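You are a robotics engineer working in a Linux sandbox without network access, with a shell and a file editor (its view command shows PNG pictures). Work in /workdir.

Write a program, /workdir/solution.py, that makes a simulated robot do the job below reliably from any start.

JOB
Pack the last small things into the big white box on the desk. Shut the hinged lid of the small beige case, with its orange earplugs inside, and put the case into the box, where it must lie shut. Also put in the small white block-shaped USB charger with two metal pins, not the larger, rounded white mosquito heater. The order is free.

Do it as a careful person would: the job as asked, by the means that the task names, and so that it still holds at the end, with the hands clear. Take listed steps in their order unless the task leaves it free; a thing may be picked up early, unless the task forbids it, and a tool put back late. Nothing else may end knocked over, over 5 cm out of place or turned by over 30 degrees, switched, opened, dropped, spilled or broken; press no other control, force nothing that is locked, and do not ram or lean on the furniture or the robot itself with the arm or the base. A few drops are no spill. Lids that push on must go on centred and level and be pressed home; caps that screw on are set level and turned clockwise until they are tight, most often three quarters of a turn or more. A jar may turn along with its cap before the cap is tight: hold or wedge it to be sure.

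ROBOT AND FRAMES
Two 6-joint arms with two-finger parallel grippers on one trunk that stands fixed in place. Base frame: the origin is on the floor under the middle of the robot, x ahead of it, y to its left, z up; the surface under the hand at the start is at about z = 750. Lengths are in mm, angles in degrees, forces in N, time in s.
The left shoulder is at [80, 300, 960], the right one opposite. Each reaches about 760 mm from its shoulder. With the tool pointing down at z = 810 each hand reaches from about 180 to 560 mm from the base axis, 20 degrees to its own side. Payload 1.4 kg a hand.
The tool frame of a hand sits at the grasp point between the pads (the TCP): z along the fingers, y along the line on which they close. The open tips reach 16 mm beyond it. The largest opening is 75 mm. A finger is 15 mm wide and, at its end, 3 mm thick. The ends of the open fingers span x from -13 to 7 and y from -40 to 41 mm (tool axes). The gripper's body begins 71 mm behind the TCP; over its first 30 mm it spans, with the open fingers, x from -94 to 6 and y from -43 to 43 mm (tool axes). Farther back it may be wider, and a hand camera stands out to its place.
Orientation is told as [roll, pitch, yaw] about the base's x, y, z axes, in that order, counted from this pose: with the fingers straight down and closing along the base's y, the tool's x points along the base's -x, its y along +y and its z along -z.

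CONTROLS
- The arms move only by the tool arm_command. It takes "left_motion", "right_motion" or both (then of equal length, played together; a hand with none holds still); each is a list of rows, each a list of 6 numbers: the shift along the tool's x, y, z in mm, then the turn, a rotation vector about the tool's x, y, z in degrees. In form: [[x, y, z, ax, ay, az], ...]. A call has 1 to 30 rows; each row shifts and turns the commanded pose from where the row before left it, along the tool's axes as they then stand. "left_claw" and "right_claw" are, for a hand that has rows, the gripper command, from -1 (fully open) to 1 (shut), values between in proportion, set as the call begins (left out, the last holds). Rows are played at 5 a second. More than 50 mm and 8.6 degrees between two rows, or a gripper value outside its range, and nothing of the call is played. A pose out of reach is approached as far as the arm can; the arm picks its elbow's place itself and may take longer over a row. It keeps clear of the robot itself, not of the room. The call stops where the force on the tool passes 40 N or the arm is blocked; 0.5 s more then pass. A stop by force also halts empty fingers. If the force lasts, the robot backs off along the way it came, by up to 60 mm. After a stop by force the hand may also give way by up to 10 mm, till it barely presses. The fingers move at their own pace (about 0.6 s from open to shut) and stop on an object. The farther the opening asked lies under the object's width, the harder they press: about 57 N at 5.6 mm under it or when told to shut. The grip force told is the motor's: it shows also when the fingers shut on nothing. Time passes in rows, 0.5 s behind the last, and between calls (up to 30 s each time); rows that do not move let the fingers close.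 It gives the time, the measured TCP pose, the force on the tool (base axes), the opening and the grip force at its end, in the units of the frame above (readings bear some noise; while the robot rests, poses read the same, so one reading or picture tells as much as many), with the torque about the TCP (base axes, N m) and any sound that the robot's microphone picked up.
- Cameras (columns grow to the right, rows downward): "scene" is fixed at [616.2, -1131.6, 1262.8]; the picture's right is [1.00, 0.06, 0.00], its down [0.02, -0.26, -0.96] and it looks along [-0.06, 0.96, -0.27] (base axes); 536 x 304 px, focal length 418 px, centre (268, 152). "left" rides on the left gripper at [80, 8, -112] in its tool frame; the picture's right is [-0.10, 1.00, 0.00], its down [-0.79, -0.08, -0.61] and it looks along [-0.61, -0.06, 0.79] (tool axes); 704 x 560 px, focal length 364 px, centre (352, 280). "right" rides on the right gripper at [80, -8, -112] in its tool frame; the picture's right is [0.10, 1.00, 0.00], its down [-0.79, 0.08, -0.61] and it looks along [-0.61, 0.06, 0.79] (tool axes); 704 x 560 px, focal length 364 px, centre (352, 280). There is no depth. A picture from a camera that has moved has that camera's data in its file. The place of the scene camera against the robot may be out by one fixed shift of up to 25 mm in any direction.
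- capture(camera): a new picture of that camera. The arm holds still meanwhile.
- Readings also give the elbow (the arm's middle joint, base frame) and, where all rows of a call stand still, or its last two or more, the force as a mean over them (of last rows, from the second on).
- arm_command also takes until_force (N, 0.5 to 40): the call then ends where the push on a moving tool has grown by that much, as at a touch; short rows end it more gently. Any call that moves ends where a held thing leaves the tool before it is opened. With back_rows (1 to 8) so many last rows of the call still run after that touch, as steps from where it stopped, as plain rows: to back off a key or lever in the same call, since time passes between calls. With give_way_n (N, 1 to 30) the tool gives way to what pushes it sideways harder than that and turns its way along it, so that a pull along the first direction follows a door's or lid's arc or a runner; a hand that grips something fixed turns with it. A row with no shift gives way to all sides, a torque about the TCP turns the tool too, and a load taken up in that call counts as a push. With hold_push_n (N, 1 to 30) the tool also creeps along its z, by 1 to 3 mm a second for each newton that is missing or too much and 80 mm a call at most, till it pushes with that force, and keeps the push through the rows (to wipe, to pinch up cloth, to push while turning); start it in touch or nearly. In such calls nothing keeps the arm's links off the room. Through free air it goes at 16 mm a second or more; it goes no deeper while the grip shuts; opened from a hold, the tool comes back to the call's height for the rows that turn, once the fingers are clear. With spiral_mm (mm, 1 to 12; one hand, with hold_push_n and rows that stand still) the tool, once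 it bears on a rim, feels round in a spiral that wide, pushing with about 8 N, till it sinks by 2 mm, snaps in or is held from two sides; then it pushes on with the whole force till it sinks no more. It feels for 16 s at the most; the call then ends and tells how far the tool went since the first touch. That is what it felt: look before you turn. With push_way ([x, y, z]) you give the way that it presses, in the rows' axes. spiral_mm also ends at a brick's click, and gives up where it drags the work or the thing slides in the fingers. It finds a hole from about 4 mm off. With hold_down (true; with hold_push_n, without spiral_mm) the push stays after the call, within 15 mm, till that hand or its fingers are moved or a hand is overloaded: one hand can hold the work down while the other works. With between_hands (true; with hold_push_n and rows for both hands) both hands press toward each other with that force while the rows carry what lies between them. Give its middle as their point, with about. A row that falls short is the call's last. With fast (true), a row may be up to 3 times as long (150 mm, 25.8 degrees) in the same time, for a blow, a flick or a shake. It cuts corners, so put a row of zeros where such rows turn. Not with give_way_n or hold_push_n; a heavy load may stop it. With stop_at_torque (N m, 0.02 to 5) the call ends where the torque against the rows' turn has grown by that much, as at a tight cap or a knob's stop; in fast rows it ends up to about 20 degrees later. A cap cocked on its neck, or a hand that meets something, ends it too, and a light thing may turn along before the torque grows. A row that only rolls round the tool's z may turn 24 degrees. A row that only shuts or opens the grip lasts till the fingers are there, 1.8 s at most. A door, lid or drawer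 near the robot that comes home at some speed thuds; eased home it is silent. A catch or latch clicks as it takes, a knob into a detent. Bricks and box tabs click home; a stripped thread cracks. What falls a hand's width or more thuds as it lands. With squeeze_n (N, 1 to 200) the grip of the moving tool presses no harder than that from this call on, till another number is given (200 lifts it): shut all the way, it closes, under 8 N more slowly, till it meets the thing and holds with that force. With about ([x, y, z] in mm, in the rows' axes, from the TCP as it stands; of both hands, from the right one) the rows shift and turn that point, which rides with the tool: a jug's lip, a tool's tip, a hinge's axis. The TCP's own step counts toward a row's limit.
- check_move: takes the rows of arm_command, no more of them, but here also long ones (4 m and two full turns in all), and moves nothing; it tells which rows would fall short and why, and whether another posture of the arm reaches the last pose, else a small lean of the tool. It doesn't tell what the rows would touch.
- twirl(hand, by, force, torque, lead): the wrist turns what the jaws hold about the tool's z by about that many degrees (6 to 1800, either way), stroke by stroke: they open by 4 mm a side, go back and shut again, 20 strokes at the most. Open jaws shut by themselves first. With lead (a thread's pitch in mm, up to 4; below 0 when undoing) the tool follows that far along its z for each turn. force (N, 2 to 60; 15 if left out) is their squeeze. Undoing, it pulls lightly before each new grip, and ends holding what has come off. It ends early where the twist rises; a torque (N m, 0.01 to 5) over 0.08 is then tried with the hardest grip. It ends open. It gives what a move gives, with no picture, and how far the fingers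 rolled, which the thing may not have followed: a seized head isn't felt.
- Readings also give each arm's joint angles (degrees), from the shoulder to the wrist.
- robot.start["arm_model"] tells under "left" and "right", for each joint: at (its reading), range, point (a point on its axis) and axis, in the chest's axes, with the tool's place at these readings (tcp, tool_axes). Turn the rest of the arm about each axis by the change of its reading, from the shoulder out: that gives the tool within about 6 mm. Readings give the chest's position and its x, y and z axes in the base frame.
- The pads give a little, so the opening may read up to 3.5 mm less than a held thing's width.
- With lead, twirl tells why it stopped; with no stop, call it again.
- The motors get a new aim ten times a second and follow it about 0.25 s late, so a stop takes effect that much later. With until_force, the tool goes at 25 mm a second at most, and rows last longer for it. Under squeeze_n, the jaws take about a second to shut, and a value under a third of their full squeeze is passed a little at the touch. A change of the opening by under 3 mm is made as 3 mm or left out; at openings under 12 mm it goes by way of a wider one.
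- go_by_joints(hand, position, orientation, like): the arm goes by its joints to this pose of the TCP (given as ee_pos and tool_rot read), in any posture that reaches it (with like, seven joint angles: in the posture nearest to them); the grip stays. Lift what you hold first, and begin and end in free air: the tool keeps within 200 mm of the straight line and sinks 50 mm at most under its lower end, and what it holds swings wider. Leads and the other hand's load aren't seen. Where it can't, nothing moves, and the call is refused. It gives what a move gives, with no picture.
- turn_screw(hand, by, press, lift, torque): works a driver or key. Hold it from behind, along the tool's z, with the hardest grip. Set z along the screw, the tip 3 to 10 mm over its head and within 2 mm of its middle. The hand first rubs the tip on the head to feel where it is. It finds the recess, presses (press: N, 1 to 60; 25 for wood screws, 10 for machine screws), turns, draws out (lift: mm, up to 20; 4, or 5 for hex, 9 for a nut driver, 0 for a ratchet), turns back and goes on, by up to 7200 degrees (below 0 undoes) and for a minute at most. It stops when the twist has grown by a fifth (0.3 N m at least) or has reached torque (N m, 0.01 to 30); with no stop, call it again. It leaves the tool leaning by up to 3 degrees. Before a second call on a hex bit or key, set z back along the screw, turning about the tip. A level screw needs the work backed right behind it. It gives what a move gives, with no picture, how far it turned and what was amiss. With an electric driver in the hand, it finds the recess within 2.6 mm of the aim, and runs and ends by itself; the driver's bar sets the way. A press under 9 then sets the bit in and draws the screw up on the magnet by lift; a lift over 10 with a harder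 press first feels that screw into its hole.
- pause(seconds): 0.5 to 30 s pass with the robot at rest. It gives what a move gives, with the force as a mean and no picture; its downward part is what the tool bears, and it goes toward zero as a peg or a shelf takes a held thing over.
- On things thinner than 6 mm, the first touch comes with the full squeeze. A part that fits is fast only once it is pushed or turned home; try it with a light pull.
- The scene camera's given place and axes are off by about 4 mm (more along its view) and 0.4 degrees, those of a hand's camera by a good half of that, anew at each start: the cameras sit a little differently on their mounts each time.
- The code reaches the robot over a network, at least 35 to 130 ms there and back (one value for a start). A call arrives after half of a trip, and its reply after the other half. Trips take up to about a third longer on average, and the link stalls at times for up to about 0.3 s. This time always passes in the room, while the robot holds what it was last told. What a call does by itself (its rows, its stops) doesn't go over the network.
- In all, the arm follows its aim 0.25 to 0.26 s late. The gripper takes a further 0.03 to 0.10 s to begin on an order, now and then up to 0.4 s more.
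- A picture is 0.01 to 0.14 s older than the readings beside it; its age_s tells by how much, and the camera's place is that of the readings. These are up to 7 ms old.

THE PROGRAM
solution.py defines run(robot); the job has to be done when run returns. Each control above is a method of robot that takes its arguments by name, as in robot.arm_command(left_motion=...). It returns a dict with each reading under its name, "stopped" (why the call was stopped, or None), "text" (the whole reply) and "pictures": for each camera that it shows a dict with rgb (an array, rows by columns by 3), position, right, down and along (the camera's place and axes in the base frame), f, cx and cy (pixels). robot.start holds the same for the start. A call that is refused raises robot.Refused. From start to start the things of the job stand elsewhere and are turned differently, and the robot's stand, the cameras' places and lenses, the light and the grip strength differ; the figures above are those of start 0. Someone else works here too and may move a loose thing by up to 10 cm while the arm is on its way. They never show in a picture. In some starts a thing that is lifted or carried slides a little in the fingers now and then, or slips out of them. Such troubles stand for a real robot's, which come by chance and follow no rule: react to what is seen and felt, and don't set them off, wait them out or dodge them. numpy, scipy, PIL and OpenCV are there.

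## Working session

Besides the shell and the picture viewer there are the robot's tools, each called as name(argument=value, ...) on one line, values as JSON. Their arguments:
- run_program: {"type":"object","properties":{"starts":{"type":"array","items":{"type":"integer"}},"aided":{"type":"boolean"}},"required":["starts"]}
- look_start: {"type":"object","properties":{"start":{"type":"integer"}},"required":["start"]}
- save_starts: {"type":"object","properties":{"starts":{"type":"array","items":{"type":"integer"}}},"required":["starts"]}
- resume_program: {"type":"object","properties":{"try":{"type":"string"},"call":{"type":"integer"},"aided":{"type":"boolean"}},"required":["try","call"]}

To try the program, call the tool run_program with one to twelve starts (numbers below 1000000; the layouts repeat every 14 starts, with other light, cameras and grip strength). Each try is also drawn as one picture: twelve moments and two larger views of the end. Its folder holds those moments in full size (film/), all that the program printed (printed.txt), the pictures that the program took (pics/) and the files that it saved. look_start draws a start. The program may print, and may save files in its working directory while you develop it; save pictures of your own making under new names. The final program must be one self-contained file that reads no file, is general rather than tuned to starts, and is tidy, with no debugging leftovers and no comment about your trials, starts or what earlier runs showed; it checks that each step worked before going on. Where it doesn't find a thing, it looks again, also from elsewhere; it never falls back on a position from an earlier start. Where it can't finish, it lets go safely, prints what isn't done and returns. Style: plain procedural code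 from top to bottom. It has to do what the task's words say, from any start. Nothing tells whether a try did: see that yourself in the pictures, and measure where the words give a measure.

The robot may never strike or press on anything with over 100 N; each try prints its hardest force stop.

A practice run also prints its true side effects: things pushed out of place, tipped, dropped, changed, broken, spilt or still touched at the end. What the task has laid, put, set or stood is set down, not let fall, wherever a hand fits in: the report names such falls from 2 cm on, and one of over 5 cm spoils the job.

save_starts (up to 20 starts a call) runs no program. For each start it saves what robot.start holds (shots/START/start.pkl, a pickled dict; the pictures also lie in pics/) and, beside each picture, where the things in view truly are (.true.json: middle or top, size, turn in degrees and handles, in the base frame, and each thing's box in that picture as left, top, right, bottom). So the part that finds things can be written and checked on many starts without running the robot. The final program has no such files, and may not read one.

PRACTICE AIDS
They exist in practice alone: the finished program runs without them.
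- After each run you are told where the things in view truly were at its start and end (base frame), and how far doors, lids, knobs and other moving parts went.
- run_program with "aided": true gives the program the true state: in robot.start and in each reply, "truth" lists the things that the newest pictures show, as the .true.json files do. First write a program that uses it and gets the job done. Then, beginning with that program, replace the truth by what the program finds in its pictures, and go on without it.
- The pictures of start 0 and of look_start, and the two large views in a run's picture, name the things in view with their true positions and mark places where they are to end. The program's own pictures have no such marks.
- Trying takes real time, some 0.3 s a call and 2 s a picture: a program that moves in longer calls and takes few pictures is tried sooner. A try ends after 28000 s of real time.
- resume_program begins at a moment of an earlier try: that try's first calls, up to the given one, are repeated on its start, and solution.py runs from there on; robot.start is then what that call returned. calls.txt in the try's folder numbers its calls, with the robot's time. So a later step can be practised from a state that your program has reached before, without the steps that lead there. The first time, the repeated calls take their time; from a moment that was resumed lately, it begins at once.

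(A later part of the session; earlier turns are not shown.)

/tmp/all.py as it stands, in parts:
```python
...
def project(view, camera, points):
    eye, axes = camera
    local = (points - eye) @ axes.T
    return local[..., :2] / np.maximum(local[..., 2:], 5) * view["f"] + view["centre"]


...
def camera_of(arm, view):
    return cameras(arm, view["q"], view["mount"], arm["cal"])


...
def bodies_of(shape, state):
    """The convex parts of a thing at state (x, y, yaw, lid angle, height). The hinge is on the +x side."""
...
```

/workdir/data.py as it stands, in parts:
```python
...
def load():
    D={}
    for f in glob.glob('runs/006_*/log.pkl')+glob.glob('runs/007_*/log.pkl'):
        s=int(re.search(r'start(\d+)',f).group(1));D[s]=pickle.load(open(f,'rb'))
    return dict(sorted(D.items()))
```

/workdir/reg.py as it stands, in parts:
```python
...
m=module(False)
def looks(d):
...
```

```bash
cd /workdir && cat src/p4_motion.py
```

```text
# ---------------------------------------------------------------- moving

FRICTION = np.array([0.12, 0.8, 0.35, 0.25, 0.25, 0.25])  # how far each joint trails its aim
# Changes of the joints that raise the hand for a hop: by the shoulder alone, or drawing the hand back too.
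HOPS = np.r_[np.outer([0, 3, 6, 10, 15, 22], [0, -1, 0, 0, 0, 0]), np.outer([10, 20, 30, 40], [0, -1, 0.9, 0, 0, 0])]
STAND = (180, 830)  # the front and the top of the robot's own foot
FINGERTIP = np.array([-2.0, 0.0, 11.0])
PAD = np.array([-2.0, 0.0, 7.0])
BODY_SPHERES = ([(-44, 0, z, 29) for z in range(-100, -200, -8)]
                + [(x, y, z, 4) for x in (2, -20, -44, -68, -90) for y in np.linspace(-39, 39, 7) for z in (-70, -81)])


def spheres_of(arm, width):
    """Spheres (x, y, z, radius) in the tool frame that cover the hand, its camera and its load."""
    spheres = list(BODY_SPHERES)
    for side in (-1, 1):
        for t in np.linspace(0, 1, 7):
            spheres += [(-2 - back * t, side * (width / 2 + flare * t), 11 - 70 * t, 5 + 6 * t)
                        for back, flare in ((2, 12), (68, 20))]
    spheres += [(x, arm["side"] * (x + 44) / 15.5, -124, 4) for x in range(-15, 80, 3)]
    spheres.append((86, arm["side"] * 8, -120, 17))
    if arm["load"] is not None:
        spheres += [(*point, 4) for point in arm["load"]]
    return np.array(spheres, float)


def to_box(arm, points):
    origin, axes = on_desk(arm["boxes"][-1])
    return (points - origin) @ axes


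def wall_distance(arm, points):
    local = to_box(arm, points)
    beyond = np.abs(local[..., :2]) - (BOX[:2] - WALL) / 2
    aside = np.linalg.norm(np.maximum(beyond, 0), axis=-1) + np.minimum(beyond.max(-1), 0)
    return np.hypot(np.maximum(np.abs(aside) - WALL / 2, 0), np.maximum(local[..., 2] - BOX[2], 0))


def sphere_gaps(arm, q, width, ignore=None):
    """How far each sphere of the arm stays from the box's walls and the things; the desk counts as 12 mm lower."""
    p, R, points = true_chain(arm, q, arm["cal"])[:3]
    spheres = spheres_of(arm, width)
    forearm = [points[..., 2, :] * (1 - t) + points[..., 3, :] * t for t in (0.4, 0.6, 0.8, 1.0)]
    centres = np.concatenate([p[..., None, :] + spheres[:, :3] @ flip(R), np.stack(forearm + [points[..., 4, :]], -2)], -2)
    distance = np.minimum(centres[..., 2] - DESK + 12, np.maximum(centres[..., 0] - STAND[0], centres[..., 2] - STAND[1]))
    if arm["boxes"]:
        distance = np.minimum(distance, wall_distance(arm, centres))
    for name, thing in arm["things"].items():
        if name != ignore:
            body = bodies_of(thing["shape"], thing["state"]).reshape(-1, 3)
            aside = np.linalg.norm(centres[..., :2] - body[:, :2].mean(0), axis=-1) - 38
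            distance = np.minimum(distance, np.hypot(np.maximum(aside, 0),
                                                     np.maximum(centres[..., 2] - body[:, 2].max(), 0)))
    return distance - np.r_[spheres[:, 3], [38] * 5]


def clearance(arm, q, width, ignore=None):
    return sphere_gaps(arm, q, width, ignore).min(-1)


def take_reply(arm, reply):
    """Notes a reply. After a stop the robot's commanded pose is the measured one.

    An arm that is too straight overrates forces, so after such a stop the elbow is kept more bent.
    """
    arm["reply"] = reply
    arm["clicked"] |= "click" in str(reply.get("heard"))
    trace(arm)  #D
    if reply["stopped"]:
        arm["goal"] = arm["aim"] = joints(arm)
        arm["slack"] = arm["offset"] = np.zeros(6)
        if arm["goal"][2] < 38 and "force" in reply["stopped"]:
            arm["range"][2, 0] = min(arm["range"][2, 0] + 4, 40)
    return not reply["stopped"]


def command(arm, rows, width=None, **options):
    options[arm["hand"] + "_motion"] = rows
    if width is not None:
        options[arm["hand"] + "_claw"] = float(np.clip(1 - width / 37.5, -1, 1))
    return take_reply(arm, arm["robot"].arm_command(**options))


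def set_grip(arm, width, **options):
    return command(arm, [[0.0] * 6] * 4, width, **options)


def rest(arm, seconds):
    return take_reply(arm, {**arm["reply"], **arm["robot"].pause(seconds=seconds)})


def send(arm, waypoints, width=None, step=30.0, still=1):
    """Leads the commanded pose through joint angles. False if the robot stopped on the way.

    A nearly straight elbow is moved slowly, as the hand strays from its readings otherwise.
    """
    aims = [arm["aim"]]
    for aim in np.clip(waypoints, *(arm["range"] + [-1.8, 1.8]).T):
        fine = np.linspace(aims[-1], aim, 80)
        p, R = chain(arm, fine)[:2]
        change = np.abs(fine[1] - fine[0])
        need = np.max([np.linalg.norm(np.diff(p, axis=0), axis=1) / step,
                       np.linalg.norm(rotation_vector(flip(R[:-1]) @ R[1:]), axis=1) / 7,
                       np.maximum(change.max() / 7, change[2] / np.interp(fine[1:, 2], [40, 52], [0.7, 7]))], 0)
        need = np.r_[0, np.cumsum(need + 1e-9)]
        shares = np.interp(np.linspace(0, need[-1], int(need[-1]) + 2)[1:], need, np.linspace(0, 1, 80))
        aims += list(fine[0] + np.outer(shares, aim - fine[0]))
    p, R = chain(arm, np.array(aims))[:2]
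    rows = np.c_[apply(flip(R[:-1]), np.diff(p, axis=0)), rotation_vector(flip(R[:-1]) @ R[1:])]
    rows = rows.tolist() + [[0.0] * 6] * still
    arm["aim"] = aims[-1]
    return all(command(arm, rows[first:first + 30], width) for first in range(0, len(rows), 30))


def play(arm, path, **options):
    """Moves through joint angles, with each joint aimed ahead by what its friction holds it back."""
    anchor, aims = arm["goal"], []
    for q in path:
        moving = np.abs(q - anchor) > 0.15
        arm["slack"] = np.where(moving, np.sign(q - anchor), arm["slack"])
        anchor = np.where(moving, q, anchor)
        aims.append(q + arm["offset"] + FRICTION * arm["slack"])
    arm["goal"] = path[-1]
    return send(arm, aims, **options)


def settle(arm, tolerance=2.5):
    """Makes up, in free air, for what the soft joints fell short of their goal. Tells whether they got near."""
    p, R = true_chain(arm, arm["goal"], arm["cal"])[:2]
    for attempt in range(5):
        miss, step = joint_step(arm, joints(arm), p, R, 30, spare_elbow=True)
        log("  settle", np.round(hand_pose(arm)[0] - p, 1), np.round(miss, 1), np.round(step, 1), arm["slack"], np.round(arm["offset"], 1))  #D
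        if miss < tolerance + 0.3 * attempt or attempt == 4:
            break
        reverses = (np.abs(step) > 0.15) & (step * arm["slack"] <= 0)
        aim = arm["aim"] + step + reverses * np.sign(step) * FRICTION * [1, 1.2, 0.5, 0.5, 0.5, 0.5]
        arm["slack"] = np.where(reverses, np.sign(step), arm["slack"])
        arm["offset"] = aim - arm["goal"] - FRICTION * arm["slack"]
        if not send(arm, np.linspace(arm["aim"], aim, 3)[1:]):
            return False
    return miss < tolerance + 3.5


def follow(arm, path, step=10.0):
    """Moves through joint angles one at a time, each time making up for half of the last miss."""
    for q in path:
        if not play(arm, [q], step=step):
            return False
        p, R = true_chain(arm, q, arm["cal"])[:2]
        arm["offset"] = arm["offset"] + 0.5 * joint_step(arm, joints(arm), p, R, 30, spare_elbow=True)[1]
        log("  follow", np.round(hand_pose(arm)[0] - true_chain(arm, q, arm["cal"])[0], 1), np.round(arm["offset"], 1))  #D
    return True


def travel(arm, goal, width=None, ignore=None):
    """Goes to joint angles by way of a hop that is high enough to clear the box and the things."""
    start, options = joints(arm), []
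    widest = max(grip_width(arm), width or 0)
    for hop in HOPS:
        corners = np.array([start, *np.clip([start + hop, goal + hop], *arm["range"].T), goal])
        path = np.concatenate([np.linspace(a, b, int(np.abs(b - a).max()) + 2) for a, b in zip(corners, corners[1:])])
        gaps = clearance(arm, path, widest, ignore)
        run = np.r_[0, np.cumsum(np.linalg.norm(np.diff(chain(arm, path)[0], axis=0), axis=1))]
        wanted = np.minimum(np.minimum(gaps[0] + 0.2 * run, gaps[-1] + 0.2 * (run[-1] - run)) - 3, 30)
        options.append(((gaps - wanted).min(), gaps.min(), corners if hop.any() else corners[[0, 3]]))
        if options[-1][0] >= 0:
            break
    spare, gap, corners = max(options, key=lambda option: option[0])
    log(" travel hop", hop[1:3], np.round(spare), np.round(gap), np.round(true_chain(arm, goal, arm["cal"])[0]))  #D
    if spare < 0 and gap < 3:
        return False
    expected = start + FRICTION * arm["slack"]
    if joint_step(arm, expected, *true_chain(arm, arm["aim"], arm["cal"])[:2], 2)[0] > 9:
        log(" REBASE", np.round(arm["aim"] - expected, 1))  #D
        arm["aim"] = expected
    arm["offset"] = np.zeros(6)
    easing = [goal + (corners[-2] - goal) * min(share, limit / (np.abs(corners[-2] - goal).max() + 1e-6))
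              for share, limit in ((0.3, 3.0), (0.1, 1.0))]
    return play(arm, list(corners[1:-1]) + easing + [goal], width=width,
                step=40.0 if arm["load"] is None else 30.0, still=2)


def lift_clear(arm, height=60.0):
    """Raises the hand straight up."""
    p, R = hand_pose(arm)
    path, reached = solve(arm, p + np.linspace(0, height, 5)[1:, None] * UP, R, joints(arm))
    return play(arm, path if reached.all() else [joints(arm) - [0, height / 9, 0, 0, 0, 0]], step=20.0)


# ---------------------------------------------------------------- looking

# Places of the right hand (x, y, z, heading, lean, roll) that show the desk from different sides.
SURVEY = [(450, -120, 1000, 0, 32, 0), (440, 10, 990, -5, 32, 0), (500, -60, 990, -50, 15, 25),
          (500, -90, 980, 0, 41, 0), (480, -200, 990, 85, 0, -25), (450, -300, 990, 35, 30, 0),
          (400, -220, 1000, 15, 20, 0)]
SEARCH = [(380, -100, 980, 15, 10, 0), (380, 50, 970, 30, 20, 0), (440, 20, 970, 65, 25, 0),
          (380, -330, 980, -15, 10, 0), (300, -150, 960, 0, 0, 0)]


def look(arm):
    """Takes a picture, learns from the box in it, and notes the things that it shows."""
    view = make_view(arm, arm["robot"].capture(camera=arm["hand"])["pictures"][arm["hand"]])
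    view["box seen"] = learn(arm, view)
    view["things"] = find_things(arm, view) if arm["boxes"] else {}
    arm["things"] = {name: thing for name, thing in arm["things"].items()
                     if not any(overlap(thing, seen) for seen in view["things"].values())} | view["things"]
    trace_view(arm, view)  #D
    return view


def look_from(arm, place):
    x, y, z, heading, lean, roll = np.multiply(place, [1, -arm["side"], 1, -arm["side"], 1, -arm["side"]])
    q, reached = solve(arm, np.array([x, y, z], float), tool_axes(heading, lean, roll))
    if reached and clearance(arm, q, 75) > 30 and travel(arm, q, 0 if arm["load"] is None else None):
        look(arm)


def survey(arm):
    """Looks at the desk from all sides, until enough views of the box agree."""
    arm["mount"] = make_view(arm, arm["robot"].start["pictures"][arm["hand"]])["mount"]
    for count, place in enumerate(SURVEY + SEARCH + SURVEY):
        if count >= len(SURVEY) and len(arm["views"]) >= 5:
            break
        look_from(arm, place)
    return len(arm["views"]) >= 5


def bearing(arm, point):
    """The heading from the shoulder to a point."""
    return np.degrees(np.arctan2(*(point[:2] - arm["points"][0, :2])[::-1]))


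def aim_camera(arm, target, distance, heading, lean=20):
    """Joint angles that show the target clear of the fingers and the walls, near the wished heading."""
    headings, leans, rolls, spans, asides = np.array(np.meshgrid(
        np.arange(-135, 136, 15), [0, 10, 20, 30, 40], [-42, -20, 0, 20, 42], [1, 1.3], [-0.4, 0, 0.4])).reshape(5, -1)
    R = tool_axes(headings, leans, rolls)
    rays = np.c_[asides, np.full(len(R), -0.45), np.ones(len(R))] @ arm["mount"][1]
    eyes = target - distance * spans[:, None] * apply(R, rays / np.linalg.norm(rays, axis=1)[:, None])
    sight = wall_distance(arm, np.linspace(target, eyes, 25)).min(0)
    cost = (np.abs(wrap(headings - heading)) / 30 + np.abs(leans - lean) / 20 + np.abs(rolls) / 18 + 3 * spans
            + 3 * np.abs(asides) + np.maximum(40 - sight, 0) / 4)
    order = [k for k in cost.argsort() if sight[k] > 10]
    for first in range(0, len(order), 200):
        batch = order[first:first + 200]
        q, reached = solve(arm, eyes[batch] - R[batch] @ arm["mount"][0], R[batch])
        usable = reached & (clearance(arm, q, 40) > 20)
        if usable.any():
            return q[usable.argmax()]
    return None


def look_at(arm, target, distance, heading, lean=20):
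    q = aim_camera(arm, target, distance, heading, lean)
    return look(arm) if q is not None and travel(arm, q, 0) else None


def examine(arm, name, heading=None):
    """A fresh, close look at a thing; where it is gone, the desk is searched for it."""
    places = list(SEARCH + SURVEY)
    for attempt in range(8):
        while name not in arm["things"] and places:
            look_from(arm, places.pop(0))
        if name not in arm["things"]:
            return None
        known = arm["things"][name]
        target = np.r_[known["state"][:2], DESK + 15]
        wish = bearing(arm, target) if heading is None else heading
        for distance, aside in ((215, 0), (330, 0), (300, 60), (300, -60)):
            view = look_at(arm, target, distance, wish + aside + 20 * attempt * (-1) ** attempt, 15)
            if view and name in view["things"]:
                thing = view["things"][name]
                if np.linalg.norm(thing["state"][:2] - target[:2]) < 30:
                    return thing
                break
        else:
            del arm["things"][name]
    return None
```

```bash
cd /workdir && cat src/p5_task.py src/debug.py
```

```text
# ---------------------------------------------------------------- shutting the lid

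def still_there(arm, name, thing):
    """A last look from above a thing. Gives its best known state, or None if it has moved."""
    view = look(arm)
    seen = view["things"].get(name)
    if seen is None or seen["score"] < 0.8:
        seen = fit_thing(view, camera_of(arm, view), thing["shape"], thing["state"])
    change = seen["state"] - thing["state"]
    log(" still there", np.round(change, 1), np.round(seen["score"], 2))  #D
    if seen["score"] < 0.3 or np.linalg.norm(change[:2]) > 10 or abs(wrap(change[2], 180)) > 12:
        return None
    arm["things"][name] = seen if seen["score"] > 0.8 and seen["shape"] == thing["shape"] else thing
    return arm["things"][name]


def plan_lid(arm, case):
    """A path of the shut fingertips that comes down behind the lid and follows it round its hinge.

    An upright lid is only tipped over, by its top, as the light case slides away from a push
    lower down. Fingers that overhang it would press on its edge and jam it, so they lean along
    the hinge or away from the lid where the arm can reach that.
    """
    origin, axes = on_desk(case["state"][:3])
    lid = max(case["state"][3], 0)
    last, radius = (52, 35) if lid > 72 else (0, 28)
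    angles = np.radians(np.r_[lid, np.linspace(lid, last, int((lid - last) / 14) + 2)])
    above = np.r_[np.interp(lid, [30, 90], [22, 30]), [11] * (len(angles) - 1)]
    arc = np.c_[above * np.sin(angles) - radius * np.cos(angles), 0 * angles,
                above * np.cos(angles) + radius * np.sin(angles)]
    arc[0, 2] = max(arc[0, 2], arc[1, 2])
    tips = (HINGE + arc) @ axes.T + origin + np.clip(case["state"][4], -3, 3) * UP
    tips = np.r_[[np.r_[tips[0, :2], DESK + 85]], tips]
    turns, leans, rolls = np.mgrid[-180:180:15, 10:41:10, -15:16:15].reshape(3, -1)
    R = tool_axes(case["state"][2] + turns, leans, rolls)[:, None]
    q, reached = solve(arm, tips - R @ FINGERTIP, R)
    overhang = np.degrees(np.arcsin(R[:, 0, :, 2] @ axes[:, 0]))
    cost = (np.maximum(overhang, 0) / 5 * (lid > 60) + leans / 20 + np.abs(rolls) / 15
            + np.maximum(45 - q[..., 2].min(1), 0) / 10)
    cost[~reached.all(1) | (clearance(arm, q, 0, "case").min(1) < 8)] = np.inf
    best = cost.argmin()
    log(" lid plan", turns[best], leans[best], rolls[best], np.round(overhang[best]), np.round(cost[best], 1), np.round(q[best][:, 2].min()))  #D
    return (q[best], last) if cost[best] < 7.5 else None


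def push_lid(arm, case, plan):
    """One stroke on the lid. Where that lays the lid down, it is pressed till its catch clicks."""
    path, last = plan
    if not (travel(arm, path[0], 0) and settle(arm, 4) and still_there(arm, "case", case)):
        return
    arm["clicked"] = False
    if play(arm, path[1:2], step=12.0) and settle(arm, 3.5) and follow(arm, path[2:], 8.0) and last == 0:
        p, R = true_chain(arm, path[-1], arm["cal"])[:2]
        for q in solve(arm, p - np.outer([6, 12, 20, 30], UP), R, path[-1])[0]:
            if arm["clicked"] or not play(arm, [q], step=8.0):
                break
    lift_clear(arm, 50)
    arm["things"]["case"] = dict(case, state=np.r_[case["state"][:3], last, 0])


# ---------------------------------------------------------------- picking up

def plan_grip(arm, thing, rough=False):
    """Joint angles from above a thing down to a grip across it, and the width of that grip.

    The hand leans as it will in the box, so that the thing arrives there level, and takes the
    case ahead of its middle, so that it comes to lie nearer the robot than the fingers do.
    A rough grip, which only serves to shift the thing on the desk, may also be askew.
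    """
    size, state, name = SIZES[thing["shape"]], thing["state"], thing["shape"].split()[-1]
    sides = [0, 180] if (thing["shape"] == "charger" and not rough) or state[3] > SHUT else [0, 180, 90, -90]
    twists, aheads = ([0, -22, 22], [0, -9]) if rough else ([0], [7 * (name == "case")])
    options = np.meshgrid(sides, [50, 41, 35, 28, 20, 10, 0, -10, -20], twists, aheads)
    turns, leans, twists, aheads = np.reshape(options, (4, -1))
    over_pins = (turns % 180 != 0) & (thing["shape"] == "charger")
    widths = np.where(turns % 180 == 0, size[1], size[0] + PIN_LENGTH * over_pins)
    R = tool_axes(state[2] + turns + twists, leans)[:, None]
    pads = (np.r_[state[:2], DESK + np.clip(state[4], -4, 5) + size[2] - 4.5 - 2 * (state[3] > SHUT)]
            + aheads[:, None] * turn(UP, state[2] + turns)[..., 0])
    q, reached = solve(arm, pads[:, None] + np.outer([58, 32, 16, 0], UP) - R @ PAD, R)
    gaps = np.array([clearance(arm, path, min(width + 26, 75), name).min() for path, width in zip(q, widths)])
    cost = (np.abs(leans - (25 if rough else 50)) / 10 + (turns % 180 != 0) * 1.5 + np.maximum(16 - gaps, 0) / 1.5
            + 5 * over_pins + np.abs(twists) / 4 + np.abs(aheads) / 3)
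    cost[~reached.all(1) | (gaps < (4 if rough else 11))] = np.inf
    best = cost.argmin()
    log(" grip plan", turns[best], leans[best], twists[best], aheads[best], np.round(cost[best], 1), np.round(gaps[best]))  #D
    return (q[best], widths[best]) if np.isfinite(cost[best]) else None


def holds(arm):
    return arm["load"] is not None and grip_width(arm) > 15


def pick_up(arm, name, thing, rough=False):
    """Grips a thing and lifts it. Tells whether it is held."""
    plan = plan_grip(arm, thing, rough)
    if plan is None or not travel(arm, plan[0][0], min(plan[1] + 26, 75)):
        return False
    thing = still_there(arm, name, thing)
    plan = thing and plan_grip(arm, thing, rough)
    if plan is None:
        return False
    path, width = plan
    if not (travel(arm, path[1], min(width + 26, 75), name) and settle(arm)
            and play(arm, path[2:], step=10.0) and settle(arm)):
        lift_clear(arm)
        return False
    set_grip(arm, 0, squeeze_n=35)
    set_grip(arm, 0)
    p, R = hand_pose(arm)
    origin, axes = on_desk(thing["state"][:3])
    size = np.add(SIZES[thing["shape"]], [2 * PIN_LENGTH * (thing["shape"] == "charger"), 0, 0])
    block = np.mgrid[-0.5:0.6:0.5, -0.5:0.6:0.5, 0:2].reshape(3, -1).T * size
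    arm["load"], arm["taken"] = (block @ axes.T + origin + thing["state"][4] * UP - p) @ R, (name, thing, path)
    if not (holds(arm) and (rough or abs(grip_width(arm) + 1.5 - width) < 7)):
        release(arm)
        return False
    del arm["things"][name]
    if play(arm, path[-2::-1], step=15.0) and holds(arm):
        return True
    set_down(arm)
    return False


def release(arm):
    set_grip(arm, min(grip_width(arm) + 20, 75))
    arm["load"] = None
    lift_clear(arm)


def free_place(arm, thing, path, least):
    """The way down to the nearest roomy place on the desk, at least so far from where a thing lay, and the shift."""
    foot, heading, _ = near_wall(arm)
    p, R = true_chain(arm, path, arm["cal"])[:2]
    places = foot + np.mgrid[-170:-109:30, -150:61:30, :1].reshape(3, -1).T @ turn(UP, heading).T
    shifts = np.r_[np.zeros((1, 3)), places - on_desk(thing["state"][:3])[0]]
    paths, reached = solve(arm, p + shifts[:, None], R, path)
    room, distance = clearance(arm, paths[:, :3], 75).min(1), np.linalg.norm(shifts, axis=1)
    best = (distance + 300 * (distance < least) + 30 * np.maximum(20 - room, 0) + 1e5 * ~reached.all(1)).argmin()
    log(" place", np.round(shifts[best]), np.round(room[best]))  #D
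    return paths[best], shifts[best]


def set_down(arm, least=0):
    """Sets what the hand still holds back on the desk, at least so far from where it lay."""
    for _ in range(4):
        if not holds(arm):
            arm["load"] = None
            return
        name, thing, path = arm["taken"]
        path, shift = free_place(arm, thing, path, least)
        if travel(arm, path[0]):
            settle(arm)
            play(arm, path[1:], step=10.0)
            release(arm)
            arm["things"][name] = dict(thing, state=thing["state"] + np.r_[shift[:2], 0, 0, 0])
        else:
            lift_clear(arm, 30)


def shift_to_middle(arm, name, thing):
    """Moves a thing that lies awkwardly toward the open desk before the box."""
    if pick_up(arm, name, thing, rough=True):
        set_down(arm, 40)


# ---------------------------------------------------------------- setting down in the box

def near_wall(arm):
    """The middle of the foot of the wall that faces the robot, its inward heading and its length."""
    box = arm["boxes"][-1]
    k = int(np.round(wrap(-box[2]) / 90)) % 4
    heading = wrap(box[2] + 90 * k)
    return on_desk(box)[0] - turn(UP, heading)[:, 0] * BOX[k % 2] / 2, heading, BOX[1 - k % 2]


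def way_in(spot):
    """Joint angles from over the rim down to the spot: the shoulder lowers the hand and the wrist keeps its lean."""
    return spot + np.outer([14, 11.5, 9, 7, 5, 3.5, 2.2, 1, 0], [0, -1, 0, 1, 0, 0])


def load_foot(arm, q):
    """The middle of the underside of the load."""
    p, R = true_chain(arm, q, arm["cal"])[:2]
    return p + R @ arm["load"][::2].mean(0)


def plan_spot(arm, lane, width, margin):
    """Joint angles that bring the load low in the box, a lane's distance from the wall on the arm's side.

    The hand dips in with the near wall between its body and its camera; the margin is for its
    front part. Where reach is to spare, the elbow bends more and the margin grows.
    """
    foot, heading, length = near_wall(arm)
    frame = turn(UP, heading)
    along = arm["side"] * (length / 2 - lane)
    front = np.r_[spheres_of(arm, width)[:, 2] > -95, [False] * 5]

    def limits(x):
        q, spare = x[:6], x[6]
        gaps = sphere_gaps(arm, way_in(q)[4:], width).min(0) - np.where(front, margin + spare, 7)
        slant = 100 * true_chain(arm, q, arm["cal"])[1][2, 1]
        depth, _, drop = (load_foot(arm, q) - foot) @ frame - [55, along, CONTENTS]
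        return np.r_[gaps, depth, drop, 14 - slant, 14 + slant]

    def cost(x):
        _, aside, drop = (load_foot(arm, x[:6]) - foot) @ frame - [0, along, CONTENTS]
        return (drop ** 2 / 16 + aside ** 2 / 2 - 0.45 * x[2] - 0.5 * x[6]) / 20

    def improve(x):
        bounds = np.clip(x[:6, None] + [-9, 9], arm["range"][:, :1], arm["range"][:, 1:])
        return minimize(cost, x, method="SLSQP", bounds=[*bounds, (0, 4)],
                        constraints={"type": "ineq", "fun": limits}, options={"maxiter": 40, "ftol": 1e-3}).x

    leans, depths, heights = np.mgrid[42:63:4, 60:100:6, 50:85:8].reshape(3, -1)
    asides = np.full(len(leans), arm["side"] * (length / 2 - max(lane, 75)))
    seeds = solve(arm, foot + np.c_[depths, asides, heights] @ frame.T, tool_axes(heading, leans))[0]
    seeds = sorted(np.c_[seeds, 0 * leans], key=lambda x: load_foot(arm, x[:6])[2] - 4 * min(limits(x).min(), 0))
    for x in sorted((improve(improve(seed)) for seed in seeds[:3]), key=cost):
        log("  spot", np.round(load_foot(arm, x[:6])), np.round(x), np.round(limits(x).min(), 1))  #D
        if (limits(x).min() > -1 and load_foot(arm, x[:6])[2] < HIGHEST_RELEASE - 3
                and clearance(arm, way_in(x[:6]), width).min() > 2):
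            return x[:6]
    return None


def sight_rim(arm, spot):
    """Measures the box afresh from a little way before the spot and from right above it.

    Tells whether it was seen there, standing where it was thought to be.
    """
    stand, seen = len(arm["boxes"]), False
    p, R = true_chain(arm, way_in(spot)[0], arm["cal"])[:2]
    frame = turn(UP, near_wall(arm)[1])
    before = solve(arm, p + frame @ [-100, 0, 45], turn(frame[:, 1], 6) @ R, spot)[0]
    for q in (before, way_in(spot)[0] + [0, -2, 0, 2, 0, 0]):
        if not (travel(arm, q) and rest(arm, 1.0) and holds(arm)):
            return False
        seen = look(arm)["box seen"] or seen
        if len(arm["boxes"]) != stand:
            return False
    return seen


def lower_in(arm, spot, width):
    """Lowers the load from over the rim to the spot and lets go, unless the hand is held up too high."""
    path = way_in(spot)
    heights = true_chain(arm, path, arm["cal"])[0][:, 2]
    log(" entry", np.round(true_chain(arm, path[[0, 4, 8]], arm["cal"])[0]).tolist(), np.round(clearance(arm, path, width)), np.round(spot))  #D
    free = follow(arm, path[1:], 5.0)
    for _ in range(3):
        if not (rest(arm, 1.0) and free and holds(arm)) or hand_pose(arm)[0][2] < heights[-1] + 4:
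            break
        free = follow(arm, path[-1:], 5.0)
    height = hand_pose(arm)[0][2]
    log(" down", free, np.round(hand_pose(arm)[0], 1), np.round(clearance(arm, joints(arm), width), 1))  #D
    arrived = not holds(arm) or (height < heights[-1] + 15 and load_foot(arm, joints(arm))[2] < HIGHEST_RELEASE)
    if arrived:
        set_grip(arm, width)
        arm["load"] = None
    for _ in range(3):
        if follow(arm, path[heights > hand_pose(arm)[0][2] + 5][::-1], 8.0):
            break
    return arrived


def put_in_box(arm, lane):
    """Carries the load into the box and sets it down. Tells whether it left the hand in there."""
    width, margin = min(grip_width(arm) + 9, 75), 8
    for _ in range(5):
        spot = plan_spot(arm, lane, width, margin) if holds(arm) else None
        if spot is None:
            break
        spot = plan_spot(arm, lane, width, margin) if sight_rim(arm, spot) else None
        if spot is not None and travel(arm, way_in(spot)[0]) and rest(arm, 1.0) and holds(arm):
            if lower_in(arm, spot, width):
                return True
            margin += 4
    return False


def peek(arm, lane, earlier=None):
    """The floor of the box as seen from above a lane, as a map of colours with 2 mm to the pixel."""
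    foot, heading, length = near_wall(arm)
    if earlier and earlier["stand"] == len(arm["boxes"]):
        q = earlier["q"]
    else:
        target = foot + turn(UP, heading) @ [85, arm["side"] * (length / 2 - lane), CONTENTS]
        q = aim_camera(arm, target, 300, heading - 120 * arm["side"], 0)
    if q is None or not travel(arm, q, 0):
        return None
    view = look(arm)
    origin, axes = on_desk(arm["boxes"][-1])
    half = BOX / 2 - 8
    grid = np.mgrid[-half[0]:half[0]:2, -half[1]:half[1]:2, 20:21][..., 0].transpose(1, 2, 0)
    pixels = project(view, camera_of(arm, view), grid @ axes.T + origin)
    colours = np.stack([sample(cv2.GaussianBlur(layer, (0, 0), 1.5), pixels) for layer in cv2.split(view["rgb"])], -1)
    return {"q": q, "stand": len(arm["boxes"]), "colours": np.log(colours + 10),
            "shown": sample(view["free"], pixels) > 0.99}


def news_in_box(arm, lane, before):
    """The areas (mm2) of what has come into the box since an earlier peek, and of what is orange in that.

    Both are zero where the two peeks differ by more than one thing can account for.
    """
    after = peek(arm, lane, before)
    if before is None or after is None:
        return 0, 0
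    shown = before["shown"] & after["shown"]
    olds = [np.roll(before["colours"], shift, (0, 1)) for shift in np.mgrid[-4:5, -4:5].reshape(2, -1).T]
    olds = [old + np.median((after["colours"] - old)[shown], axis=0) for old in olds]
    old, window = min(olds, key=lambda old: np.abs(after["colours"] - old)[shown].sum()), np.ones((5, 5), np.uint8)
    change = np.maximum(after["colours"] - cv2.dilate(old, window), cv2.erode(old, window) - after["colours"]).max(-1)
    new = cv2.morphologyEx(np.uint8(change * shown > 0.1), cv2.MORPH_OPEN, window[:3, :3]) > 0
    redness = after["colours"][..., 0] - after["colours"][..., 1]
    orange = new & (redness > np.median(redness[shown]) + 0.4)
    log(" news", 4 * new.sum(), 4 * orange.sum())  #D
    PEEKS.append((before, after, new))  #D
    return (4 * new.sum(), 4 * orange.sum()) if 4 * new.sum() < 8000 else (0, 0)


# ---------------------------------------------------------------- the job

def park(arm):
    set_down(arm)
    for _ in range(3):
        if travel(arm, arm["home"], None if holds(arm) else 75):
            break
        lift_clear(arm)


def fetch(arm, helper, name):
    """The other hand brings a thing that the packing hand cannot see or get at. Tells whether it found it."""
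    park(arm)
    helper["things"] = dict(arm["things"])
    thing = examine(helper, name) if len(helper["views"]) >= 5 or survey(helper) else None
    if thing:
        shift_to_middle(helper, name, thing)
        arm["things"][name] = helper["things"].get(name, thing)
    park(helper)
    return thing is not None


def pack(arm, helper, name):
    """Gets one thing into the box, trying again after whatever goes wrong. Gives what is amiss, or None."""
    before, heading, presses, carried, placed = peek(arm, LANES[name]), None, 0, False, False
    for _ in range(14):
        if holds(arm) or holds(helper):
            break
        thing = examine(arm, name, heading)
        if thing is None:
            new, orange = news_in_box(arm, LANES[name], before) if carried else (0, 0)
            if placed or new > 400:
                return "the case lies open in the box" if name == "case" and orange > 150 else None
            if not fetch(arm, helper, name):
                return f"the {name} was not found"
            continue
        to_shut = name == "case" and (thing["state"][3] > SHUT or (not arm["clicked"] and presses < 2))
        plan = plan_lid(arm, thing) if to_shut else plan_grip(arm, thing)
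        if plan is None:
            if plan_grip(arm, thing, rough=True):
                shift_to_middle(arm, name, thing)
            else:
                fetch(arm, helper, name)
        elif to_shut:
            presses += thing["state"][3] <= SHUT
            push_lid(arm, thing, plan)
            heading = bearing(arm, thing["state"])
            heading += wrap(thing["state"][2] + 90 - heading, 180)
        elif pick_up(arm, name, thing):
            carried, placed = True, put_in_box(arm, LANES[name])
            set_down(arm)
            new, orange = news_in_box(arm, LANES[name], before) if placed else (0, 0)
            if new > 400 and name not in arm["things"]:
                return "the case lies open in the box" if name == "case" and orange > 150 else None
    return f"the {name} is not in the box"


def run(robot):
    arm, helper = new_arm(robot, "right"), new_arm(robot, "left")
    amiss = {name: f"the {name} is not in the box" for name in LANES}
    try:
        if survey(arm):
            for name in LANES:
                amiss[name] = pack(arm, helper, name)
        else:
            amiss["box"] = "the box was not found"
    except robot.Refused as refusal:
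        amiss["refusal"] = f"the robot refused a move ({refusal})"
    park(helper)
    park(arm)
    faults = [fault for fault in amiss.values() if fault]
    print("Not done: " + "; ".join(faults) if faults else "The charger and the shut case are in the box.")


import pickle, time
np.set_printoptions(precision=1, suppress=True, linewidth=200)
LOG = open("log.txt", "w")
DUMP = []
PEEKS = []
def log(*a):
    print(*a, file=LOG); LOG.flush()
def truth_of(r):
    o = ""
    for t in r.get("truth", []):
        n = t["name"]
        if "lid" in n and "case" in n: o += " lid %.0f" % t["now"]
        elif "beige" in n or "usb charger" in n or "big white" in n:
            o += " %s %s y%.0f t%.0f" % (n.split()[-1], "%.0f,%.0f,%.0f" % tuple(t["centre"]), t["yaw"], t["tilt"])
    return o
KNOWN = ("stopped", "text", "time_s", "truth", "pictures", "chest", "left", "right")
def trace(arm):
    r = arm["reply"]; h = arm["hand"]
    extra = {k: v for k, v in r.items() if not k.startswith(KNOWN)}
    DUMP.append(("move", h, arm["aim"], {k: v for k, v in r.items() if k not in ("text", "pictures")}))
    log("   >%d t%.0f" % (len(DUMP), r["time_s"]), np.round(hand_pose(arm)[0], 1), "F", np.round(r[h + "_wrist_force"]), "w", r[h + "_grip_width"], r[h + "_grip_force"], truth_of(r), extra or "", r["stopped"] or "")
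    if r["stopped"]: print("t%.0f" % r["time_s"], r["stopped"][:150])
def trace_view(arm, view):
    DUMP.append(("look", arm["hand"], arm["cal"], list(arm["boxes"]), view["things"], arm["load"]))
    log("   @%d LOOK" % len(DUMP), view["box seen"], {n: (t["shape"][:4], np.round(t["state"], 1), round(float(t["score"]), 2)) for n, t in view["things"].items()})
main = run
def run(robot):
    try:
        main(robot)
    finally:
        pickle.dump(({k: v for k, v in robot.start.items() if k != "pictures"}, DUMP), open("dump.pkl", "wb"))
        pickle.dump(PEEKS, open("peeks.pkl", "wb"))
```

```bash
cd /workdir && cat reg.py t35.py sm.py pk.py dev.py; diff old/src_v4/p3_things.py src/p3_things.py
```

```text
"""offline regression of find_things over saved looks"""
from dev import *
import sys,json,cv2,os
from multiprocessing import Pool
cv2.setNumThreads(1)
m=module(False)
def looks(d):
    st,D=pickle.load(open(d+'/dump.pkl','rb'))
    pics=sorted(f for f in glob.glob(d+'/pics/*.png') if not f.split('/')[-1].startswith('000') and 'scene' not in f)
    L=[i for i,x in enumerate(D) if x[0]=='look']
    if len(L)!=len(pics): return
    arms={h:m.new_arm(fake(st),h) for h in ('left','right')};T={};k=0
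    for i,x in enumerate(D):
        arm=arms[x[1]]
        if x[0]=='move':
            arm['reply']=x[3]
            for t in x[3].get('truth',[]):
                n=t['name'];T['lid' if 'case lid' in n else 'case' if 'beige' in n else 'charger' if 'usb ch' in n else 'box' if 'big white' in n else '']=t
        else:
            f=pics[k];k+=1
            arm['cal'],arm['boxes'],arm['load']=x[2],x[3],x[5]
            j=json.load(open(f[:-4]+'.json'));j={a:np.array(b) for a,b in j.items()};j['rgb']=cv2.imread(f)[...,::-1].copy();j['f']=float(j['f'])
            v=m.make_view(arm,j)
            if arm['boxes']: yield f,arm,v,dict(T)
def one(d):
    out=[]
    for f,arm,v,T in looks(d):
        if 'box' not in T: continue
        found=m.find_things(arm,v);off=np.array(T['box']['centre'][:2])-arm['boxes'][-1][:2]
        for n in ('case','charger'):
            if n not in T: continue
            c=np.array(T[n]['centre'],float);desk=c[2]<775 and m.wall_distance(arm,c-[*off,0])>5 and (np.abs(m.to_box(arm,c-[*off,0])[:2])>m.BOX[:2]/2).any()
            px=m.project(v,m.camera_of(arm,v),(c-[*off,0])[None])
            vis=desk and m.sample(cv2.erode(v['clear'],np.ones((25,25))),px)[0]>.99
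            t=found.get(n)
            out.append((f,n,bool(vis),bool(desk),None if t is None else (t['shape'],t['score'],t['state'][:2]+off-c[:2],t['state'],T.get('lid',{}).get('now'))))
    return out
if __name__=='__main__':
    ds=sorted(sum([glob.glob('runs/%s_*'%a) for a in ('021','025','026','027','029','030')],[]))
    with Pool(os.cpu_count()) as P: R=sum(P.map(one,ds,1),[])
    pickle.dump(R,open('/tmp/reg_%s.pkl'%sys.argv[1],'wb'))
    for n in ('case','charger'):
        r=[x for x in R if x[1]==n];vis=[x for x in r if x[2]];hit=[x for x in vis if x[4]]
        bad=[x for x in r if x[4] and (not x[3] or np.linalg.norm(x[4][2])>30)]
        print(n,'visible',len(vis),'found',len(hit),'false',len(bad),'score',np.round(np.percentile([x[4][1] for x in hit],[2,10,50])*100),'err',np.median([np.linalg.norm(x[4][2]) for x in hit]).round(2))
        print('  missed',' '.join(x[0][5:].replace('start','').replace('/pics/',':')[:-10] for x in vis if not x[4])[:900])
        print('  false',' '.join(x[0][5:].replace('start','').replace('/pics/',':')[:-10]+str(x[4][3][:2].round()) for x in bad)[:600])
from reg import *
R=pickle.load(open('/tmp/reg_%s.pkl'%sys.argv[1],'rb'))
want={}
for x in R:
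    if x[2] and not x[4]: want.setdefault(x[0],[]).append(x[1])
rng=np.random.default_rng(int(sys.argv[2]));keys=sorted(want);keys=[keys[i] for i in sorted(rng.choice(len(keys),min(40,len(keys)),replace=False))]
ims=[]
for d in sorted({k.split('/pics')[0] for k in keys}):
    for f,arm,v,T in looks(d):
        if f not in keys: continue
        n=want[f][0];msgs=[];m.log=lambda *a:msgs.append(a)
        m.find_things(arm,v);off=np.array(T['box']['centre'][:2])-arm['boxes'][-1][:2]
        c=np.array(T[n]['centre'])-[*off,0];u,w=m.project(v,m.camera_of(arm,v),c[None])[0].astype(int)
        msg=[a for a in msgs if np.linalg.norm(a[1]-c[:2])<60]
        txt='no blob' if not msg else 'no guess' if not msg[0][2] else '%s %.2f %.2f'%msg[0][2][0]
        im=cv2.copyMakeBorder(cv2.imread(f),80,80,80,80,0)[w:w+160,u:u+160].copy()
        cv2.putText(im,txt,(2,12),0,.45,(0,0,255));cv2.putText(im,f[5:].replace('start','').replace('/pics/',':')[:-10],(2,155),0,.4,(255,0,0));ims.append(im)
while len(ims)%8: ims.append(ims[0]*0)
cv2.imwrite('m.png',np.concatenate([np.concatenate(ims[i:i+8],1) for i in range(0,len(ims),8)],0))
"""one line a start from a run's dump"""
import sys,glob,pickle,re,numpy as np
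for d in sorted(glob.glob('runs/%s_*'%sys.argv[1]),key=lambda d:int(d.split('start')[1])):
    st,D=pickle.load(open(d+'/dump.pkl','rb'));L=open(d+'/log.txt').read()
    o=d.split('_')[1]+' t%d'%[x for x in D if x[0]=='move'][-1][3]['time_s']
    o+=' lid%d grip%d entry%d'%(L.count('lid plan'),L.count('grip plan')//2,L.count(' entry'))
    last={};prev=None;ev=[]
    for i,x in enumerate(D):
        if x[0]!='move':continue
        r=x[3];h=x[1]
        if r['stopped']: ev.append('%d:%s'%(i+1,re.sub(r'^stopped.*?: ','',r['stopped'])[:28]))
        for t in r.get('truth',[]):
            n=t['name']
            k='case' if 'beige' in n else 'chg' if 'usb charger' in n else 'box' if 'big white' in n else None
            if not k: continue
            c=np.array(t['centre'])
            if k in last and r[h+'_grip_force']<10 and prev[h+'_grip_force']>10 and last[k][0][2]>775 and c[0]>625 and abs(last[k][0][2]-c[2])>0.5 and k!='box': ev.append('%s rel %d,%d,%d'%(k,*last[k][0]))
            if k in last and np.linalg.norm(c[:2]-last[k][0][:2])>(8 if k=='box' else 25) and c[2]<(775 if k!='box' else 999) and last[k][0][2]<(775 if k!='box' else 999): ev.append('%d:%s MOVED %d,%d'%(i+1,k,*c[:2]))
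            last[k]=(c,t)
        prev=r
    print(o,' '.join('%s %d,%d,%d t%d'%(k,*c,t['tilt']) for k,(c,t) in sorted(last.items()) if k!='box' or abs(c[0]-736)>1.5),'|',*ev,'| news',re.findall(r'news (\d+ \d+)',L))
import sys,glob,cv2,numpy as np
ims=[]
for d in sys.argv[1:]:
    f=sorted(glob.glob(d+'/pics/*_right.png'))[-1]
    im=cv2.imread(f)[:330,130:620];im=np.uint8(np.clip(im*(200/np.percentile(im,97)),0,255))
    ims.append(cv2.putText(cv2.resize(im,None,fx=.75,fy=.75,interpolation=cv2.INTER_AREA),d.split('_')[1],(3,16),0,.5,(0,255,255)))
while len(ims)%4: ims.append(ims[0]*0)
cv2.imwrite('m.png',np.concatenate([np.concatenate(ims[i:i+4],1) for i in range(0,len(ims),4)],0))
"""offline loader of the parts"""
import glob,types,pickle,re,numpy as np
np.set_printoptions(precision=1,suppress=True,linewidth=200)
def source(): return ''.join(open(f).read() for f in sorted(glob.glob('/workdir/src/p*.py')))
def module(verbose=True):
    m=types.ModuleType('m');exec(compile(source(),'/tmp/all.py','exec'),m.__dict__);open('/tmp/all.py','w').write(source())
    m.log=print if verbose else (lambda *a:None)
    return m
def fake(st): return types.SimpleNamespace(start=st)
121c121
<                     overlap = (mask & blob).sum() / (mask | blob).sum()
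---
>                     match = (mask & blob).sum() / (mask | blob).sum()
125c125
<                 tries.append((overlap, state))
---
>                 tries.append((match, state))
127c127
<         guesses += [(overlap, shape, state) for overlap, state in tries[:3] if overlap > 0.55]
---
>         guesses += [(match, shape, state) for match, state in tries[:3] if match > 0.55]
130a131,155
> def pale_patches(view, camera):
>     """Masks of sharp-edged patches about as large as a thing. Glare pales the wood, so several levels are tried."""
>     window = np.ones((7, 7), np.uint8)
>     sharp = (cv2.morphologyEx(view["blue"], cv2.MORPH_GRADIENT, window) > 0.17) & (cv2.erode(view["clear"], window) > 0)
>     blue = np.where((view["clear"] > 0) & (view["rgb"][..., 1] > 18), view["blue"], view["wood"])
>     blue = cv2.GaussianBlur(np.float32(blue), (0, 0), 1)
>     patches = []
>     for level in view["wood"] + np.arange(0.24, 0.8, 0.07):
>         pale = cv2.morphologyEx(np.uint8(blue > level), cv2.MORPH_OPEN, window[:3, :3])
>         pale = cv2.morphologyEx(pale, cv2.MORPH_CLOSE, cv2.getStructuringElement(cv2.MORPH_ELLIPSE, (9, 9)))
>         for contour in cv2.findContours(pale, cv2.RETR_LIST, cv2.CHAIN_APPROX_NONE)[0]:
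>             point = desk_point(view, camera, contour[:, 0].mean(0), 13)
>             area = -cv2.contourArea(contour, True) * ((point - camera[0]) @ camera[1][2] / view["f"]) ** 2
>             if (200 < point[0] < 800 and abs(point[1]) < 550 and 450 < area < 7000
>                     and sharp[contour[:, 0, 1], contour[:, 0, 0]].mean() > 0.6):
>                 patch = cv2.drawContours(np.zeros_like(pale), [contour], 0, 1, -1) > 0
>                 if all((patch & other).sum() < 0.75 * other.sum() for other in patches):
>                     patches.append(patch)
>     return patches
> 
> 
> def overlap(one, other):
>     return np.linalg.norm(one["state"][:2] - other["state"][:2]) < 32
> 
> 
139,143c164,171
<     blue = np.where((view["clear"] > 0) & (view["rgb"][..., 1] > 18), view["blue"], view["wood"])
<     blue = cv2.GaussianBlur(np.float32(np.maximum(blue, view["wood"])), (0, 0), 1)
<     pale = np.uint8(cv2.morphologyEx(blue, cv2.MORPH_TOPHAT, np.ones((141, 141), np.uint8)) > 0.27)
<     pale = cv2.morphologyEx(pale, cv2.MORPH_OPEN, np.ones((3, 3), np.uint8))
<     pale = cv2.morphologyEx(pale, cv2.MORPH_CLOSE, cv2.getStructuringElement(cv2.MORPH_ELLIPSE, (9, 9)))
---
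>     fits, explained = [], np.zeros(view["clear"].shape, bool)
>     for patch in pale_patches(view, camera):
>         if explained[patch].mean() < 0.5:
>             tries = [dict(fit_thing(view, camera, shape, state), match=match)
>                      for match, shape, state in guess_things(view, camera, patch)]
>             log("  blob", np.round(desk_point(view, camera, np.argwhere(patch).mean(0)[::-1], 13)[:2]), [(f["shape"][:4], round(float(f["match"]), 2), round(float(f["score"]), 2)) for f in sorted(tries, key=lambda f: -f["score"])[:4]])  #D
>             explained |= patch & any(fit["score"] > 0.75 for fit in tries)
>             fits += [fit for fit in tries if fit["score"] > 0.6]
145,163c173,175
<     for contour in cv2.findContours(pale, cv2.RETR_EXTERNAL, cv2.CHAIN_APPROX_NONE)[0]:
<         point = desk_point(view, camera, contour[:, 0].mean(0), 13)
<         depth = (point - camera[0]) @ camera[1][2]
<         if not (200 < point[0] < 800 and abs(point[1]) < 550
<                 and 450 < cv2.contourArea(contour) * (depth / view["f"]) ** 2 < 7000):
<             continue
<         blob = cv2.drawContours(np.zeros_like(pale), [contour], 0, 1, -1)
<         around = cv2.dilate(blob, np.ones((11, 11), np.uint8)) > blob
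<         on_wood = (view["clear"][around] > 0) & (view["blue"][around] < view["wood"] + 0.35)
<         if on_wood.mean() < 0.72:
<             continue
<         fits = [dict(fit_thing(view, camera, shape, state), overlap=overlap)
<                 for overlap, shape, state in guess_things(view, camera, blob > 0)]
<         log("  blob", np.round(point[:2]), [(f["shape"][:4], round(float(f["overlap"]), 2), round(float(f["score"]), 2)) for f in sorted(fits, key=lambda f: -f["score"])[:4]])  #D
<         if fits:
<             best = max(fits, key=lambda fit: fit["score"] + 0.5 * fit["overlap"])
<             name = best["shape"].split()[-1]
<             if best["score"] > max(0.6, found.get(name, {}).get("score", 0)):
<                 found[name] = best
---
>     for fit in sorted(fits, key=lambda fit: -fit["score"] - 0.5 * fit["match"]):
>         if not any(overlap(fit, other) for other in found.values()):
>             found.setdefault(fit["shape"].split()[-1], fit)
```

```bash
cd /workdir && cat > t37.py <<'EOF'
from reg import *
R=pickle.load(open('/tmp/reg_%s.pkl'%sys.argv[1],'rb'))
bad=[x for x in R if x[4] and (not x[3] or np.linalg.norm(x[4][2])>30)]
want={x[0]:x for x in bad}
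ims=[]
for d in sorted({k.split('/pics')[0] for k in want}):
    for f,arm,v,T in looks(d):
        if f not in want: continue
        x=want[f];cam=m.camera_of(arm,v)
        P=m.project(v,cam,m.bodies_of(x[4][0],x[4][3]))
        im=cv2.imread(f)
        for p in P: cv2.polylines(im,[cv2.convexHull(np.int32(np.rint(p)))],True,(0,0,255),1)
        u,w=np.clip(P.reshape(-1,2).mean(0).astype(int),0,[703,559])
        im=cv2.copyMakeBorder(im,80,80,80,80,0)[w:w+160,u:u+160].copy()
        cv2.putText(im,'%s %.2f %d,%d'%(x[1][:4],x[4][1],*x[4][3][:2]),(2,12),0,.45,(0,0,255));cv2.putText(im,f[5:].replace('start','').replace('/pics/',':')[:-10],(2,155),0,.4,(255,0,0));ims.append(im)
while len(ims)%8: ims.append(ims[0]*0)
cv2.imwrite('m.png',np.concatenate([np.concatenate(ims[i:i+8],1) for i in range(0,len(ims),8)],0))
EOF
ls /tmp/reg_*; OMP_NUM_THREADS=1 python3 t37.py b
```

```text
/tmp/reg_a.pkl
/tmp/reg_b.pkl
```

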